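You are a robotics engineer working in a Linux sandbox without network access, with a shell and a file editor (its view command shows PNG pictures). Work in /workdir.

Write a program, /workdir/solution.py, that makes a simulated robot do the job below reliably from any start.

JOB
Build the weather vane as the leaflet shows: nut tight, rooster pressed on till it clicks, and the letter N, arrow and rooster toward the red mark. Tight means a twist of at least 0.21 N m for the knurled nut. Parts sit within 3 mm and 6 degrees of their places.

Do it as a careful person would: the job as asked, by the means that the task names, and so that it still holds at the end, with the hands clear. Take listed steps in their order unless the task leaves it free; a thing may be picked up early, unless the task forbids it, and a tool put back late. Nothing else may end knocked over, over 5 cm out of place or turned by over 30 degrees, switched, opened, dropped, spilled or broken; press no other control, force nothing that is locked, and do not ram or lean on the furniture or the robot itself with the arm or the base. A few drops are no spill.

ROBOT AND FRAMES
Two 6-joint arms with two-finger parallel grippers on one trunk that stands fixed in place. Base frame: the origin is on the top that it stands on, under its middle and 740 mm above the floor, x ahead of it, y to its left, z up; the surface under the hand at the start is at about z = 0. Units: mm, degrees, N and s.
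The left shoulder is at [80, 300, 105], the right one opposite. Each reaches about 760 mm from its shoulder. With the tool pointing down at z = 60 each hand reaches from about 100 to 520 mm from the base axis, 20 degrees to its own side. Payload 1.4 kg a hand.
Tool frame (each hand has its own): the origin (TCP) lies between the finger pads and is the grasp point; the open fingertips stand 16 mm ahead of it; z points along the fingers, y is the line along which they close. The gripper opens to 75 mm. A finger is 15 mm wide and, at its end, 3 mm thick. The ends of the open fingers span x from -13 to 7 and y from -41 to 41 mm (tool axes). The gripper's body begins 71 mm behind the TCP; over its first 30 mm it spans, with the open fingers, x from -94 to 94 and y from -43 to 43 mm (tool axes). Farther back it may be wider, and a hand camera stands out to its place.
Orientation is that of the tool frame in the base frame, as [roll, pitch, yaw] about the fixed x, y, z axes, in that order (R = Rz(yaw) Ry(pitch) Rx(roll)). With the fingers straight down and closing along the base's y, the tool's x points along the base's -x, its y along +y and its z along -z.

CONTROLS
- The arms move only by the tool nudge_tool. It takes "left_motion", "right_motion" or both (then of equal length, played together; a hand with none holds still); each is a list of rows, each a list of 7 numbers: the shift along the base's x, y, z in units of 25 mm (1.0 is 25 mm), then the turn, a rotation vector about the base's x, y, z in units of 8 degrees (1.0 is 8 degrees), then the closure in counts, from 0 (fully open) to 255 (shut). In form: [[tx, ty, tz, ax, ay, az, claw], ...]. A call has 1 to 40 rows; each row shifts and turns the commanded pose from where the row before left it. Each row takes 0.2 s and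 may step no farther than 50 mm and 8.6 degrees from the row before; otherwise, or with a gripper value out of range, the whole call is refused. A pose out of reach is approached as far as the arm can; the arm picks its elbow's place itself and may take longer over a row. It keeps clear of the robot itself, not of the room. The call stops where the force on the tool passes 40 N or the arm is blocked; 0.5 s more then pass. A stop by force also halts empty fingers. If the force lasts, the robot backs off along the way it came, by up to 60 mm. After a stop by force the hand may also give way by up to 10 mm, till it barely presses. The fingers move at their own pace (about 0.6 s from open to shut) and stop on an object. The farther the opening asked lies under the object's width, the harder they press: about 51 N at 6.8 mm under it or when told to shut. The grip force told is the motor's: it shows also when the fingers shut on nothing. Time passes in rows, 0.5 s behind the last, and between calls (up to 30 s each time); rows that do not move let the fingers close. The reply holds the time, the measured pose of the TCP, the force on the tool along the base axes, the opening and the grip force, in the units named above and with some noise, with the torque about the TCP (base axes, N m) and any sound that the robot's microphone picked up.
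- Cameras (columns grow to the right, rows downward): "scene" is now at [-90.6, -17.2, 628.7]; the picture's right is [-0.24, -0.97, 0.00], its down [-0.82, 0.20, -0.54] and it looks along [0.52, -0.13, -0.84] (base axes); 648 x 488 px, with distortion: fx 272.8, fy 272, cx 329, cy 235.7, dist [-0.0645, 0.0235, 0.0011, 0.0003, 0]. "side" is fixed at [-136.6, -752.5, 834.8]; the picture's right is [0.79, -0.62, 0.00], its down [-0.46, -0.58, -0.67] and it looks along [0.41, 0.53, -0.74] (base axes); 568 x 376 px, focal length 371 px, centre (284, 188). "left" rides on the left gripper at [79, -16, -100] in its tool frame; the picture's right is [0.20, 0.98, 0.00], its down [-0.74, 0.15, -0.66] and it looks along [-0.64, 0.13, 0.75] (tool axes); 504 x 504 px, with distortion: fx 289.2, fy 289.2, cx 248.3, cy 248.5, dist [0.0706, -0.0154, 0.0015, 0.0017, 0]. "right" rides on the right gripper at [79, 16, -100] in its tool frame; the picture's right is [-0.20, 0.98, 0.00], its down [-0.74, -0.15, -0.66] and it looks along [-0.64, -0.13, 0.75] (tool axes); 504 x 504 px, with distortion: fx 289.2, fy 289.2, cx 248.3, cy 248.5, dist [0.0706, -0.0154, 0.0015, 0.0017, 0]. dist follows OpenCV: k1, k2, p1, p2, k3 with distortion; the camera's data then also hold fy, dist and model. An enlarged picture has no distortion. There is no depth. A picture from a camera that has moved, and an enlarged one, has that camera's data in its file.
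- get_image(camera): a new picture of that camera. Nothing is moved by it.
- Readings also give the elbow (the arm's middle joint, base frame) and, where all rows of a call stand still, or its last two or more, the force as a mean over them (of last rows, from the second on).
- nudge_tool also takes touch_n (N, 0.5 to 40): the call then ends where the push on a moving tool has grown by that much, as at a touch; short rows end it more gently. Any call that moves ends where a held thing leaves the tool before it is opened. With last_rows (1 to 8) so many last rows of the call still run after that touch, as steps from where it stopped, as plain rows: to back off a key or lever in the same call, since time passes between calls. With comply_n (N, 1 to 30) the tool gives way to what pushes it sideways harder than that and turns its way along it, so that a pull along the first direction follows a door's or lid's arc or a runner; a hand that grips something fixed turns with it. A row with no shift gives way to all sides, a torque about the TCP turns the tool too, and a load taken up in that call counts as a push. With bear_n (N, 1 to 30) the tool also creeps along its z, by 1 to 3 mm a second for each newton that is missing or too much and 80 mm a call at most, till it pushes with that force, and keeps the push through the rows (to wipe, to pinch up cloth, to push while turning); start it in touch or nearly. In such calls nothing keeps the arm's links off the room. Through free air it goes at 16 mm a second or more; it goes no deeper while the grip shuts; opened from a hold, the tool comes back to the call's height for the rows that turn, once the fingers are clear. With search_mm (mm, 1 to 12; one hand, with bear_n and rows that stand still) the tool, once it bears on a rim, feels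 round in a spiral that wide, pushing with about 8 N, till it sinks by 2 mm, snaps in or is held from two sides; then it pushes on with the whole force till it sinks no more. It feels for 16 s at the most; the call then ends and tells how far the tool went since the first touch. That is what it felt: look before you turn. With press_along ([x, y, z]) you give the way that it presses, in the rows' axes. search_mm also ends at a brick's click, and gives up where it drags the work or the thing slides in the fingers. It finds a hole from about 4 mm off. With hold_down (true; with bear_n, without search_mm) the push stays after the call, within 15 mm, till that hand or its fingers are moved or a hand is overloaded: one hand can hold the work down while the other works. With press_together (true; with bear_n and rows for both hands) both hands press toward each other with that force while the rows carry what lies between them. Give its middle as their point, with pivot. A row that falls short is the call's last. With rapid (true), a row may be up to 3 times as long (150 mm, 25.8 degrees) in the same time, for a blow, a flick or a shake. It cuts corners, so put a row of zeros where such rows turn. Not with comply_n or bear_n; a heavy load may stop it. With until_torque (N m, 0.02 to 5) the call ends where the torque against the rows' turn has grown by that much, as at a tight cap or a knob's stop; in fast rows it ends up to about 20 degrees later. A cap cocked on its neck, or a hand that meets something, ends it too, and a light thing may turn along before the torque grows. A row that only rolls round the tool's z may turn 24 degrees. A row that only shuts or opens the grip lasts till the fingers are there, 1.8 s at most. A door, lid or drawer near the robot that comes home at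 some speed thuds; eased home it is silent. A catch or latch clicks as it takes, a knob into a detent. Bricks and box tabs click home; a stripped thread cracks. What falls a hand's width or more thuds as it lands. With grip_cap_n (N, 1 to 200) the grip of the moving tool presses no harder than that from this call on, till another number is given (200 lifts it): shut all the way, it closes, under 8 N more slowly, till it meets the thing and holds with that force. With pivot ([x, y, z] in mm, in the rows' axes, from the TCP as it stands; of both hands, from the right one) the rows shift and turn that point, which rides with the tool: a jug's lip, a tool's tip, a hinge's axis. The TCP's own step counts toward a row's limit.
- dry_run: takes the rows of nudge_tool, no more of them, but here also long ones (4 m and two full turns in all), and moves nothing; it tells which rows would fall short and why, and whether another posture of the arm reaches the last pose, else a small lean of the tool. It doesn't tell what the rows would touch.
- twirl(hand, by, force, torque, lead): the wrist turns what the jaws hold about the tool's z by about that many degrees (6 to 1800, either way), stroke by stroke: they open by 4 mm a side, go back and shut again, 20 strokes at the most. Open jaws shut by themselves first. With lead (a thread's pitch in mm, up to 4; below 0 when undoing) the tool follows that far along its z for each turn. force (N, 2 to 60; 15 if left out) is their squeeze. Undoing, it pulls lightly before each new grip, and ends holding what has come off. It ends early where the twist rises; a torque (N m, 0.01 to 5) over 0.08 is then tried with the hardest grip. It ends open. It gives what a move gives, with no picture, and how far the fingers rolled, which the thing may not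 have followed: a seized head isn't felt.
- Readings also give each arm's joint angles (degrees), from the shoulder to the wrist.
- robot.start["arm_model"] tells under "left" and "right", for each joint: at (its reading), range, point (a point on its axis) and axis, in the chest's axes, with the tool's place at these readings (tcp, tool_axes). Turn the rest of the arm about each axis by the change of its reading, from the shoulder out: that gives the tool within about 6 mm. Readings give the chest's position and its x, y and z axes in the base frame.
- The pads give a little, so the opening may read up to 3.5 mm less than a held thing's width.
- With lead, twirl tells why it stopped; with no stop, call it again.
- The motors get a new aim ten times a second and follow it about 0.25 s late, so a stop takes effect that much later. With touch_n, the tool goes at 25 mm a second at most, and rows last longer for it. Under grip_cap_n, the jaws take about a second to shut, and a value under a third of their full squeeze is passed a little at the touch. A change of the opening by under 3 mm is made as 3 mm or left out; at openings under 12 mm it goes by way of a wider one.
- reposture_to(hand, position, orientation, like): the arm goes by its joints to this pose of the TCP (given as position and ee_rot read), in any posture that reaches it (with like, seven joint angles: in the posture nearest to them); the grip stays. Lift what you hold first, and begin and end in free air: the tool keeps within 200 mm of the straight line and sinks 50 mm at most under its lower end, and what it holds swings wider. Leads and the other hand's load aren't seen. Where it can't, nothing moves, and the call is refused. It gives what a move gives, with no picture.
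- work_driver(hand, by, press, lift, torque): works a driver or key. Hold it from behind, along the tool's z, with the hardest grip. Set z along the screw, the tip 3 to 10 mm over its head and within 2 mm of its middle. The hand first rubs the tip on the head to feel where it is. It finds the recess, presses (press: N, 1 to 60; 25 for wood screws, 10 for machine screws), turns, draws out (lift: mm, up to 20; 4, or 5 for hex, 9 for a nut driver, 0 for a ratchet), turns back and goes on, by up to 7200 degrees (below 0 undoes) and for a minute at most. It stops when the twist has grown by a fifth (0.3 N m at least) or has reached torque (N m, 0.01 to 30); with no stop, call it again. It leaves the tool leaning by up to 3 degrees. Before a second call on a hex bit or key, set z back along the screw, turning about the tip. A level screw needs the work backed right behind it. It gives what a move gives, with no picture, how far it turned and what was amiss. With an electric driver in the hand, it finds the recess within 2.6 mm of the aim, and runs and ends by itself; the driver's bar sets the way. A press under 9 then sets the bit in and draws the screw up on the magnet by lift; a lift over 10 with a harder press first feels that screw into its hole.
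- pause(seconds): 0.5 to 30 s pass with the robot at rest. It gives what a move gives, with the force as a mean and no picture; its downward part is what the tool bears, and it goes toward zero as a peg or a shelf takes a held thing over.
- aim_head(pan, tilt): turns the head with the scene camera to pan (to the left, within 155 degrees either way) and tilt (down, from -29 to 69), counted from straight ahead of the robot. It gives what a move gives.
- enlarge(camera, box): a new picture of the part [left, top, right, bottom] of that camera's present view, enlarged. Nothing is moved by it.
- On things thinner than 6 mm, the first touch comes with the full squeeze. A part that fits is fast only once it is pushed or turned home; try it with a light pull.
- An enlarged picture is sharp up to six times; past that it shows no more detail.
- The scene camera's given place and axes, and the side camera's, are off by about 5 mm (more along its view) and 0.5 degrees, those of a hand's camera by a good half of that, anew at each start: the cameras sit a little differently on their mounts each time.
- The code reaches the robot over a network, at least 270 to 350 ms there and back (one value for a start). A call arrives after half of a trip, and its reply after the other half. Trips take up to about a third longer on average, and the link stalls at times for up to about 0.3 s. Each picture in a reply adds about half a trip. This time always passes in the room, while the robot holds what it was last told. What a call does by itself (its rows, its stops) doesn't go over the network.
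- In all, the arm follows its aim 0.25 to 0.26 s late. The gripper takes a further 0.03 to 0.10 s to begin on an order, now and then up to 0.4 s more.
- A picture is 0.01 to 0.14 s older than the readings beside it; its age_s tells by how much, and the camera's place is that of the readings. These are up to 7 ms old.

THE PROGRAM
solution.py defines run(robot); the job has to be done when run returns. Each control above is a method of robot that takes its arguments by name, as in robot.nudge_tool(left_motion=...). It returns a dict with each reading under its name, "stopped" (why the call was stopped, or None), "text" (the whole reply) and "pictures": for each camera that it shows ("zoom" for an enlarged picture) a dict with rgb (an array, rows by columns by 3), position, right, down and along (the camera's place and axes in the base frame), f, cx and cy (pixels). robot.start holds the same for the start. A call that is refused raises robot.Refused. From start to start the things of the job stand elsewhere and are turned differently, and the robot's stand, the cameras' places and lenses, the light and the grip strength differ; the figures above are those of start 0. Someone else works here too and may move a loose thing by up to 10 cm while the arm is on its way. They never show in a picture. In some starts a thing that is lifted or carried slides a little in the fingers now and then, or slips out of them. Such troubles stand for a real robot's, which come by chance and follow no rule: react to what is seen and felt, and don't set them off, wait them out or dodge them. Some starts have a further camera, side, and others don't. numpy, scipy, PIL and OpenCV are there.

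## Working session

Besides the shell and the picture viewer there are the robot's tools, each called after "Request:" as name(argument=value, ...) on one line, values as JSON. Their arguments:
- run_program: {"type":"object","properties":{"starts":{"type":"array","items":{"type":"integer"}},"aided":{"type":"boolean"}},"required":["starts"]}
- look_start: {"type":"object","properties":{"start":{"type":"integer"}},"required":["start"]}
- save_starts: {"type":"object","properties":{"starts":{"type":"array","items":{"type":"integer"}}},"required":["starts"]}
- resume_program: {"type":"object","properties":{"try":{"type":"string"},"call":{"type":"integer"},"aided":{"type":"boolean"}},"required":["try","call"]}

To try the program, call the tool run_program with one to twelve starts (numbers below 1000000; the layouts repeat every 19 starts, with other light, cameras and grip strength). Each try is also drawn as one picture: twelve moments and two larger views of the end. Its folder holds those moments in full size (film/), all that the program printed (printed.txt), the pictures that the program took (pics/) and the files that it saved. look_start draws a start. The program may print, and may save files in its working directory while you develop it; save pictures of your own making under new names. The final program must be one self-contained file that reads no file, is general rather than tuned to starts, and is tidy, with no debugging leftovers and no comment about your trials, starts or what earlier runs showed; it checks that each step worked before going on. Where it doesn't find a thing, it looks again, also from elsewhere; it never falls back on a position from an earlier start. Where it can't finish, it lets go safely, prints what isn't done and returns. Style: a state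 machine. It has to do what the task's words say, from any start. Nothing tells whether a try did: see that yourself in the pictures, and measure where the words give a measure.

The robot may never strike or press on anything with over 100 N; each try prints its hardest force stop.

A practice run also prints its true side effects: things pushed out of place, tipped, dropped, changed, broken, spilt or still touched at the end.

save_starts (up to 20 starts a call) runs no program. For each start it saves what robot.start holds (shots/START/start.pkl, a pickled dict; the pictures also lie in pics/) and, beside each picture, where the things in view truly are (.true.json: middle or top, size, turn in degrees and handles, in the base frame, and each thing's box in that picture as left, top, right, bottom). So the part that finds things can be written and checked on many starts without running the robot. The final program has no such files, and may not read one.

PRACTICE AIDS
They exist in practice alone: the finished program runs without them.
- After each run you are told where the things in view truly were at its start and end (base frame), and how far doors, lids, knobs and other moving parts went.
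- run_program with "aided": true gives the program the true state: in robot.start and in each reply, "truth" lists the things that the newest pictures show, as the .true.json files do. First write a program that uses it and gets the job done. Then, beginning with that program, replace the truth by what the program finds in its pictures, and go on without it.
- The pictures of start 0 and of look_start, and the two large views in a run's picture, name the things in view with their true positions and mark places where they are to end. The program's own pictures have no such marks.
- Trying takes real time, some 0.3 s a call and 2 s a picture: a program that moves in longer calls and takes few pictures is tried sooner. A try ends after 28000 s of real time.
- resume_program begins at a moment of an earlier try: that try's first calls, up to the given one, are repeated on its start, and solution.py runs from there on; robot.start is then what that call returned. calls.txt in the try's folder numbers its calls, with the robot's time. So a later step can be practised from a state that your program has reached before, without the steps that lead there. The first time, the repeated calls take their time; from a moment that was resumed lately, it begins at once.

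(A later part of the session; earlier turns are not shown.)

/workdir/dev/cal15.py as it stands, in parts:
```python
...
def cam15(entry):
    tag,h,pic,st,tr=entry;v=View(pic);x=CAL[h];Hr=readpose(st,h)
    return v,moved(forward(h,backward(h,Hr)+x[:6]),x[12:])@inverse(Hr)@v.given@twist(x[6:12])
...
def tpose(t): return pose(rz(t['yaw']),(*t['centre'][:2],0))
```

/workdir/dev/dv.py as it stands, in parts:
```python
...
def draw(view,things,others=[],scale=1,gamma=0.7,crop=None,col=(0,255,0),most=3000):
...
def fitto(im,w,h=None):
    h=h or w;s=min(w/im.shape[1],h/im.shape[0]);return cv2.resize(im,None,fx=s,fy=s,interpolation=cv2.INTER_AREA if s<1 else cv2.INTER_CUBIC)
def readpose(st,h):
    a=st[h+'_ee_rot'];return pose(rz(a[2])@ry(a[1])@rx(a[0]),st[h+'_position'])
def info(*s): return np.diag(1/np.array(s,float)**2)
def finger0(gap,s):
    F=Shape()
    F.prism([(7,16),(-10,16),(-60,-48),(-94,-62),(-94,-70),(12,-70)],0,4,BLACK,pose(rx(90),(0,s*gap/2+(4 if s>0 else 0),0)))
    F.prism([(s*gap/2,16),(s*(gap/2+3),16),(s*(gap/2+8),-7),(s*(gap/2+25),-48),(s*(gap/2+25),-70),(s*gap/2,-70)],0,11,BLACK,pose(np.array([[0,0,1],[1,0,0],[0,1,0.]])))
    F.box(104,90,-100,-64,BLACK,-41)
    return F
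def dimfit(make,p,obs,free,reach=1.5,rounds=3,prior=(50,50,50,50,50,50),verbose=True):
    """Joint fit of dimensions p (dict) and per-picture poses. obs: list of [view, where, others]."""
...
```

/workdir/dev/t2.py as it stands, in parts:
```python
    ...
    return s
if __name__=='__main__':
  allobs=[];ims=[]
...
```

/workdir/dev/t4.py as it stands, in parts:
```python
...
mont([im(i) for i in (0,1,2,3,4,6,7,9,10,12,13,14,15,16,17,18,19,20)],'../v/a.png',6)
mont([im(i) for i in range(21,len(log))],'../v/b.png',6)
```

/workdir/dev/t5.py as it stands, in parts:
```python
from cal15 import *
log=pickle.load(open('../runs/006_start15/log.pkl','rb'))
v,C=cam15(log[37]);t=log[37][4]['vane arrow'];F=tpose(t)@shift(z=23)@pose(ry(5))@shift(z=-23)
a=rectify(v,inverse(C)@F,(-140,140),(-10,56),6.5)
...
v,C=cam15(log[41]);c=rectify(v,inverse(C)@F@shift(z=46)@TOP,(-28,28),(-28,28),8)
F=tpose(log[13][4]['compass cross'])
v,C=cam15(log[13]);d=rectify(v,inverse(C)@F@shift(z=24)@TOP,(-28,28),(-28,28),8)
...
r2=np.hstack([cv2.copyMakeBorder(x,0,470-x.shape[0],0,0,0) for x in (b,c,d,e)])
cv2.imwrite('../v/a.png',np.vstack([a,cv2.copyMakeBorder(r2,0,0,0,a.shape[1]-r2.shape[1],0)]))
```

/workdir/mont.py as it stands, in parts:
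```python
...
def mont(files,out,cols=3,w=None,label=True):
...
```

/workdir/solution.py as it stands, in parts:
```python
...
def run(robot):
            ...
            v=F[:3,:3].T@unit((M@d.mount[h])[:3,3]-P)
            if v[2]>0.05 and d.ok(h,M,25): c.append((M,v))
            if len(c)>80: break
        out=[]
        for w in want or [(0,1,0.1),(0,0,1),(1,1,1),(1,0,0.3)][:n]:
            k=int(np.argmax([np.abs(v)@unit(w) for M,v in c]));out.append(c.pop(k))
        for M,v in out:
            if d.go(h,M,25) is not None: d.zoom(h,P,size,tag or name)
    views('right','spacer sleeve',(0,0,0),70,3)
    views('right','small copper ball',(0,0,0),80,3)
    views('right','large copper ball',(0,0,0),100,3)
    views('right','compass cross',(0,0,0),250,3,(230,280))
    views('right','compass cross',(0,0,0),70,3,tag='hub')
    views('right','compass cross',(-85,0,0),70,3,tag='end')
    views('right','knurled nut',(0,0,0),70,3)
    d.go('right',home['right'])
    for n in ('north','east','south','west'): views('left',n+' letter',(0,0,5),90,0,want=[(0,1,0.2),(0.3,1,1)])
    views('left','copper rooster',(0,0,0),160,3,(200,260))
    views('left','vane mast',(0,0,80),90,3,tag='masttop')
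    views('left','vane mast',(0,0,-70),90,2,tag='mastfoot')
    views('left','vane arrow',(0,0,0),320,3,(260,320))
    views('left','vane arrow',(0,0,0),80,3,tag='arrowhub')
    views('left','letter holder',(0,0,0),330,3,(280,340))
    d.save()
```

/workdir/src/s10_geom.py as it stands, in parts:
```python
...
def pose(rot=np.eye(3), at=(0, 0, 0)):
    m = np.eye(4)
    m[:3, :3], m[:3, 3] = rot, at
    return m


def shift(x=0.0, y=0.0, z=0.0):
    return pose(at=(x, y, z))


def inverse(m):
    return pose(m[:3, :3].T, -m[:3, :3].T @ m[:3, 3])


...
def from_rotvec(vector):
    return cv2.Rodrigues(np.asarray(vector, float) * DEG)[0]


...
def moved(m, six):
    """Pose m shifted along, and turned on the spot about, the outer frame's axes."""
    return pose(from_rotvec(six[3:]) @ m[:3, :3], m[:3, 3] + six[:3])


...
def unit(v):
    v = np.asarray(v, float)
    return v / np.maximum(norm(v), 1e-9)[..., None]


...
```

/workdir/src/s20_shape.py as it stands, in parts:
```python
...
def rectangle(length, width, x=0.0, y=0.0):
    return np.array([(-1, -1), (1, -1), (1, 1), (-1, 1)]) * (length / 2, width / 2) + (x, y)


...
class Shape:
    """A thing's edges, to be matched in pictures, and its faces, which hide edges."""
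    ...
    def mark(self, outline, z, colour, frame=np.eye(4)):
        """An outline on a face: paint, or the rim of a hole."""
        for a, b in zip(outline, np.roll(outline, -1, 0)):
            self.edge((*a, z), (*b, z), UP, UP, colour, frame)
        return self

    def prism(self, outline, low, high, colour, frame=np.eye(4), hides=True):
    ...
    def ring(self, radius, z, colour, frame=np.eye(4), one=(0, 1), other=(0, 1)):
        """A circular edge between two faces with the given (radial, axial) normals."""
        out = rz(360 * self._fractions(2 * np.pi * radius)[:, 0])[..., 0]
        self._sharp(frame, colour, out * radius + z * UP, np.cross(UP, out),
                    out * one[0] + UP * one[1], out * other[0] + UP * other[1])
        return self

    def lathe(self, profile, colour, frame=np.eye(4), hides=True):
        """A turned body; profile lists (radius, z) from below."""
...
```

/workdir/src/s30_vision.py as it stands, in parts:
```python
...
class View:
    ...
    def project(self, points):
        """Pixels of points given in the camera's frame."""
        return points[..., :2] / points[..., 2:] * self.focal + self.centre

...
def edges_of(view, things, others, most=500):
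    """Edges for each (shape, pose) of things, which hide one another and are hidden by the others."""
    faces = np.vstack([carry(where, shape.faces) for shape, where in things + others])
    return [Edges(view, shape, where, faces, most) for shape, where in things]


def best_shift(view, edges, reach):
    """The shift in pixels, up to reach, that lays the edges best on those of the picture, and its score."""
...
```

View /workdir/v/a.png

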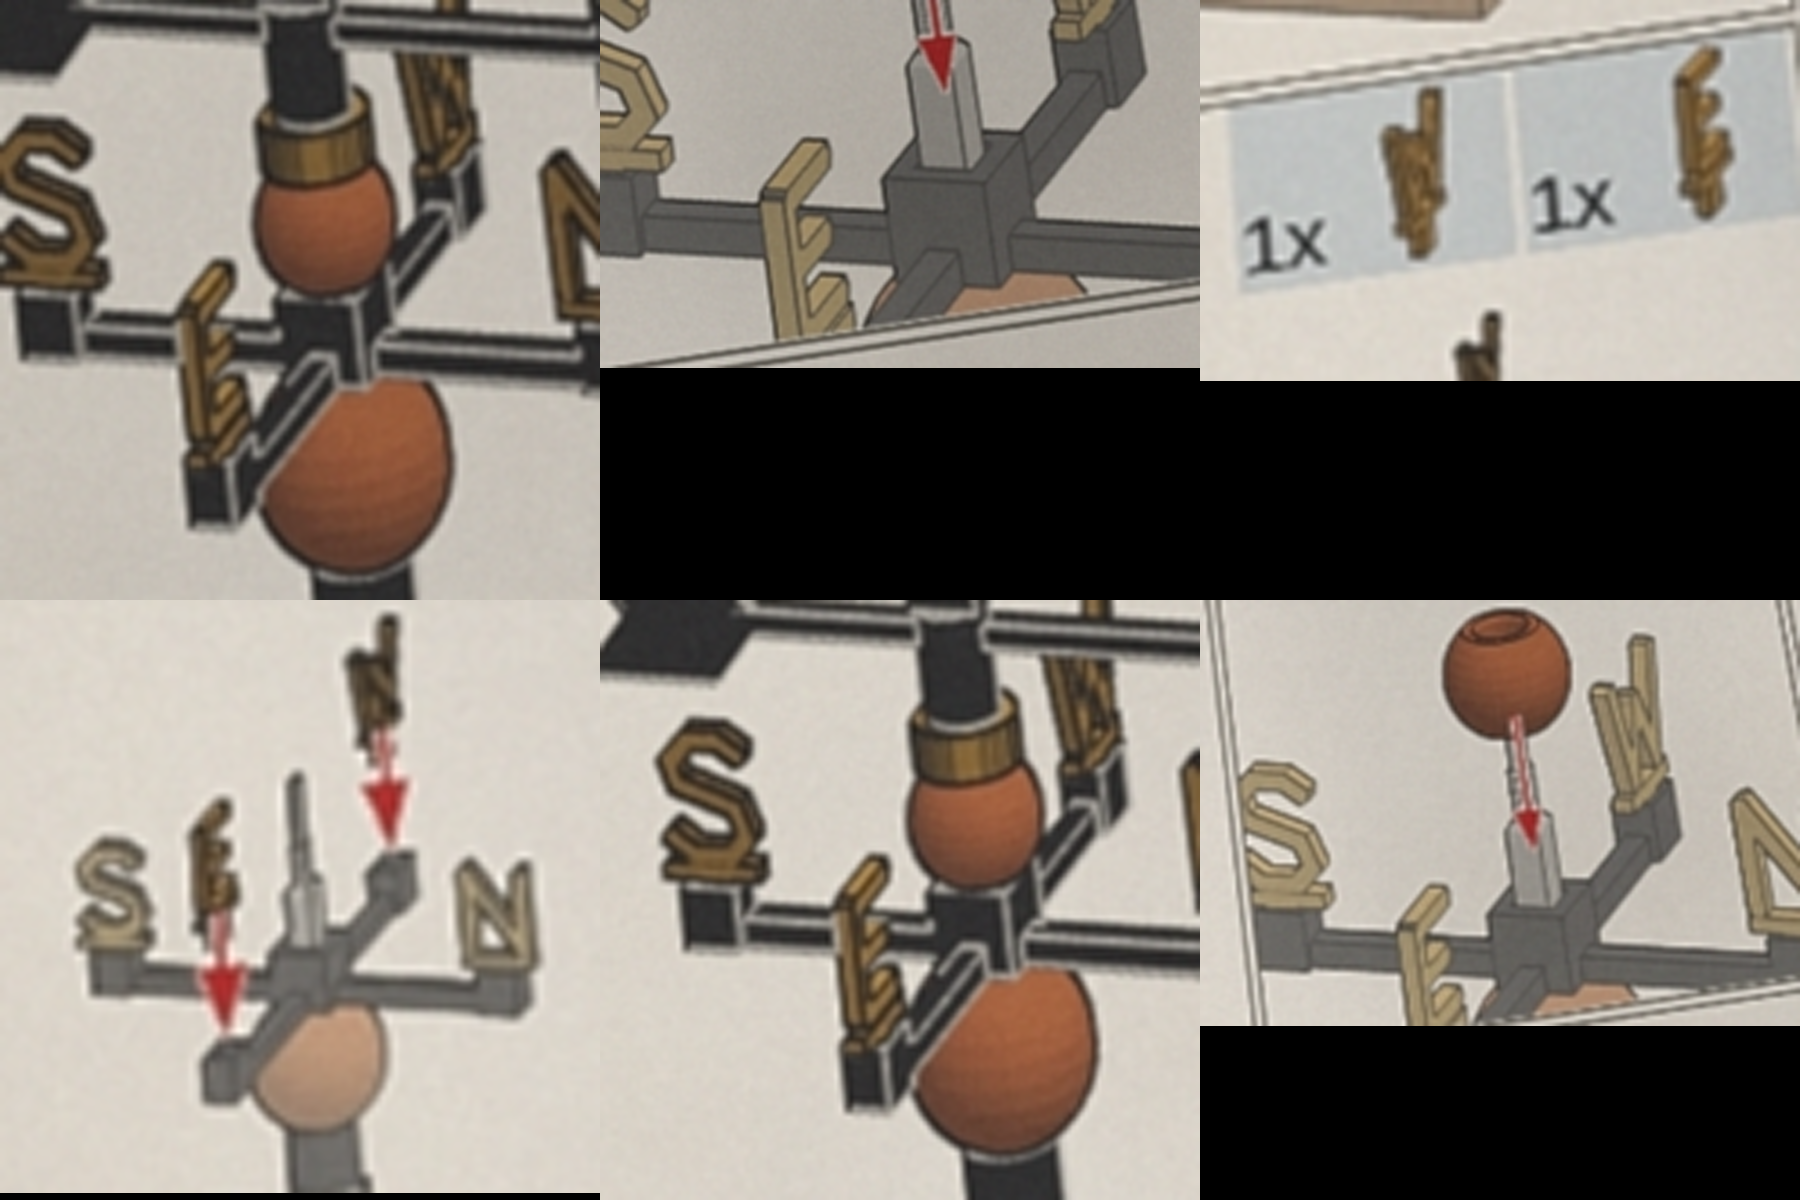

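```bash
cd /workdir
cat > dev/m1.py <<'E'
from cal15 import *
import inspect
def arc(R,low,high,n=9):
    a=np.linspace(np.arcsin((low-(low+high)/2)/R),np.arcsin((high-(low+high)/2)/R),n)
    return np.c_[R*np.cos(a),(low+high)/2+R*np.sin(a)]
def sleeve(R=14.,H=25.,h=9.,h2=10.5): return Shape(1).lathe([(R,0),(R,H)],BLACK).ring(h2,H,BLACK)
def small(R=20.,H=32.,h=9.): return Shape(1).lathe(arc(R,0,H,17),COPPER).ring(h,H,COPPER)
def large(R=28.,H=50.,h=9.): return Shape(1).lathe(arc(R,0,H,21),COPPER).ring(h,H,COPPER)
def nut(R=15.3,H=14.,h=4.): return Shape(1).lathe([(R,0),(R,H)],BRASS).ring(h,H,BRASS)
def cross(S=25.,H=24.,rim=15.,w=7.,a0=3.,a1=11.,r0=76.,r1=94.,ew=14.,e0=0.,e1=18.,hl=12.5,hw=8.5):
    s=Shape(1).box(S,S,0,H,BLACK).mark(rectangle(rim,rim),H,BLACK)
    for k in range(4):
        F=pose(rz(90*k))
        s.box(r0-S/2,w,a0,a1,BLACK,(r0+S/2)/2,frame=F).box(r1-r0,ew,e0,e1,BLACK,(r0+r1)/2,frame=F).mark(rectangle(hl,hw,(r0+r1)/2),e1,BLACK,F)
    return s
def arrow(R=11.,H=31.,bl=22.,bw=14.5,T=46.,hl=16.5,hw=8.5,s0=21.,s1=27.5,sw=7.,x0=92.,x1=135.,hh=16.,zc=24.3,th=3.,t0=64.,t1=77.,t2=122.,t3=106.,tt=18.5,tn=3.5):
    s=Shape(1).lathe([(R,0),(R,H)],BLACK).box(bl,bw,H,T,BLACK).mark(rectangle(hl,hw),T,BLACK)
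    s.box(x0-R,sw,s0,s1,BLACK,(x0+R)/2).box(t0-R,sw,s0,s1,BLACK,-(t0+R)/2)
    s.prism([(x0,zc-hh),(x1,zc),(x0,zc+hh)],-th/2,th/2,BLACK,UPRIGHT)
    s.prism([(-t0,zc+tn),(-t1,zc+tt),(-t2,zc+tt),(-t3,zc),(-t2,zc-tt),(-t1,zc-tt),(-t0,zc-tn)],-th/2,th/2,BLACK,UPRIGHT)
    return s
def mast(R=14.,C=5.,S=12.,H=128.,r=4.,T=147.5,p=3.,P=173.,q=1.5,Q=176.):
    return Shape(1).lathe([(R,0),(R,C)],STEEL).box(S,S,C,H,STEEL).lathe([(r,H+3),(r,T)],STEEL).lathe([(p,T),(p,P),(q,Q)],STEEL)
def dflt(f): return {k:v.default for k,v in inspect.signature(f).parameters.items()}
log=pickle.load(open('../runs/006_start15/log.pkl','rb'))
def getobs(sh,name,idx,z=0,off=(0,0,0),yaws=(0,),ctx=[]):
    obs=[]
    for i in idx:
        v,C=cam15(log[i]);t=log[i][4][name];h=log[i][1];best=(0,)
        Ci=inverse(C);oth=[(finger0(75,s),inverse(v.given)@readpose(log[i][3],h)) for s in (1,-1)]
        for yaw in yaws:
            W=Ci@tpose(t)@pose(rz(yaw))@shift(off[0],off[1],z)
            s,sc=best_shift(v,edges_of(v,[(sh,W)],oth),12*v.focal[0]/W[2,3])
            if sc>best[0]: best=(sc,s,W)
        sc,s,W=best;u=v.project(W[:3,3]);W=pose(from_rotvec(np.cross(unit(v.ray(u)),unit(v.ray(u+s)))/DEG))@W
        x,_,e=fit(lambda x:[(v,[(sh,moved(W,x))],oth)],np.zeros(6),np.zeros(6),info(5,5,5,.7,.7,.7),(3,2,1))
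        obs.append([v,moved(W,x),oth,(3,3,1,.3,.3,.3)])
    return obs
if __name__=='__main__':
    ims=[]
    for f,name,idx,fixed,kw in ((sleeve,'spacer sleeve',(0,1,2),['R','h'],{}),(small,'small copper ball',(3,4,5),['R'],{}),(large,'large copper ball',(6,7,8),['R'],{}),(nut,'knurled nut',(18,19,20),['H'],{}),
        (cross,'compass cross',range(9,18),['r1','H'],{}),(arrow,'vane arrow',range(37,43),['T','t2'],dict(off=(-6,0,0),yaws=(0,180))),(mast,'vane mast',range(32,37),['S','R','Q'],dict(z=43))):
        p=dflt(f);obs=getobs(f(**p),name,idx,**kw);print(name)
        p=dimfit(f,p,obs,[k for k in p if k not in fixed],rounds=4)
        ims+=[fitto(draw(o[0],[(f(**p),o[1])],o[2],1,crop=30),480) for o in obs]
    mont(ims[:12],'../v/a.png',4);mont(ims[12:21],'../v/b.png',3);mont(ims[21:],'../v/c.png',4)
E
cd dev && time python3 m1.py
```

```text
spacer sleeve
{'H': (25.12, 0.15), 'h2': (9.33, 0.04)} support [0.81 0.87 0.94 0.94]
small copper ball
{'H': (31.73, 0.06), 'h': (9.12, 0.09)} support [0.93 0.94 0.96 1.  ]
large copper ball
{'H': (50.99, 0.15), 'h': (9.15, 0.04)} support [0.76 0.86 0.97 0.97]
knurled nut
{'R': (15.39, 0.05), 'h': (4.19, 0.04)} support [0.54 0.67 0.79 0.81]
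compass cross
{'S': (24.82, 0.08), 'rim': (13.52, 0.11), 'w': (7.48, 0.05), 'a0': (2.19, 0.09), 'a1': (9.71, 0.07), 'r0': (76.29, 0.07), 'ew': (13.37, 0.07), 'e0': (-0.02, 0.1), 'e1': (18.11, 0.08), 'hl': (12.26, 0.11), 'hw': (8.18, 0.1)} support [0.51 0.62 0.67 0.97]
vane arrow
{'R': (10.87, 0.05), 'H': (31.79, 0.1), 'bl': (22.13, 0.11), 'bw': (13.59, 0.15), 'hl': (17.05, 0.18), 'hw': (7.92, 0.12), 's0': (21.08, 0.08), 's1': (27.69, 0.08), 'sw': (5.4, 0.1), 'x0': (92.38, 0.35), 'x1': (129.54, 4.16), 'hh': (14.23, 0.8), 'zc': (24.37, 0.27), 'th': (4.21, 0.22), 't0': (62.16, 1.38), 't1': (78.27, 0.58), 't3': (105.48, 0.77), 'tt': (18.36, 0.28), 'tn': (0.7, 1.64)} support [0.29 0.64 0.76 0.87]
vane mast
{'C': (5.66, 0.1), 'H': (125.74, 0.21), 'r': (4.15, 0.03), 'T': (146.93, 0.2), 'p': (3.24, 0.03), 'P': (173.65, 0.37), 'q': (1.53, 0.33)} support [0.35 0.71 0.77 0.91]
real	0m9.301s
user	0m8.308s
sys	0m0.319s
```

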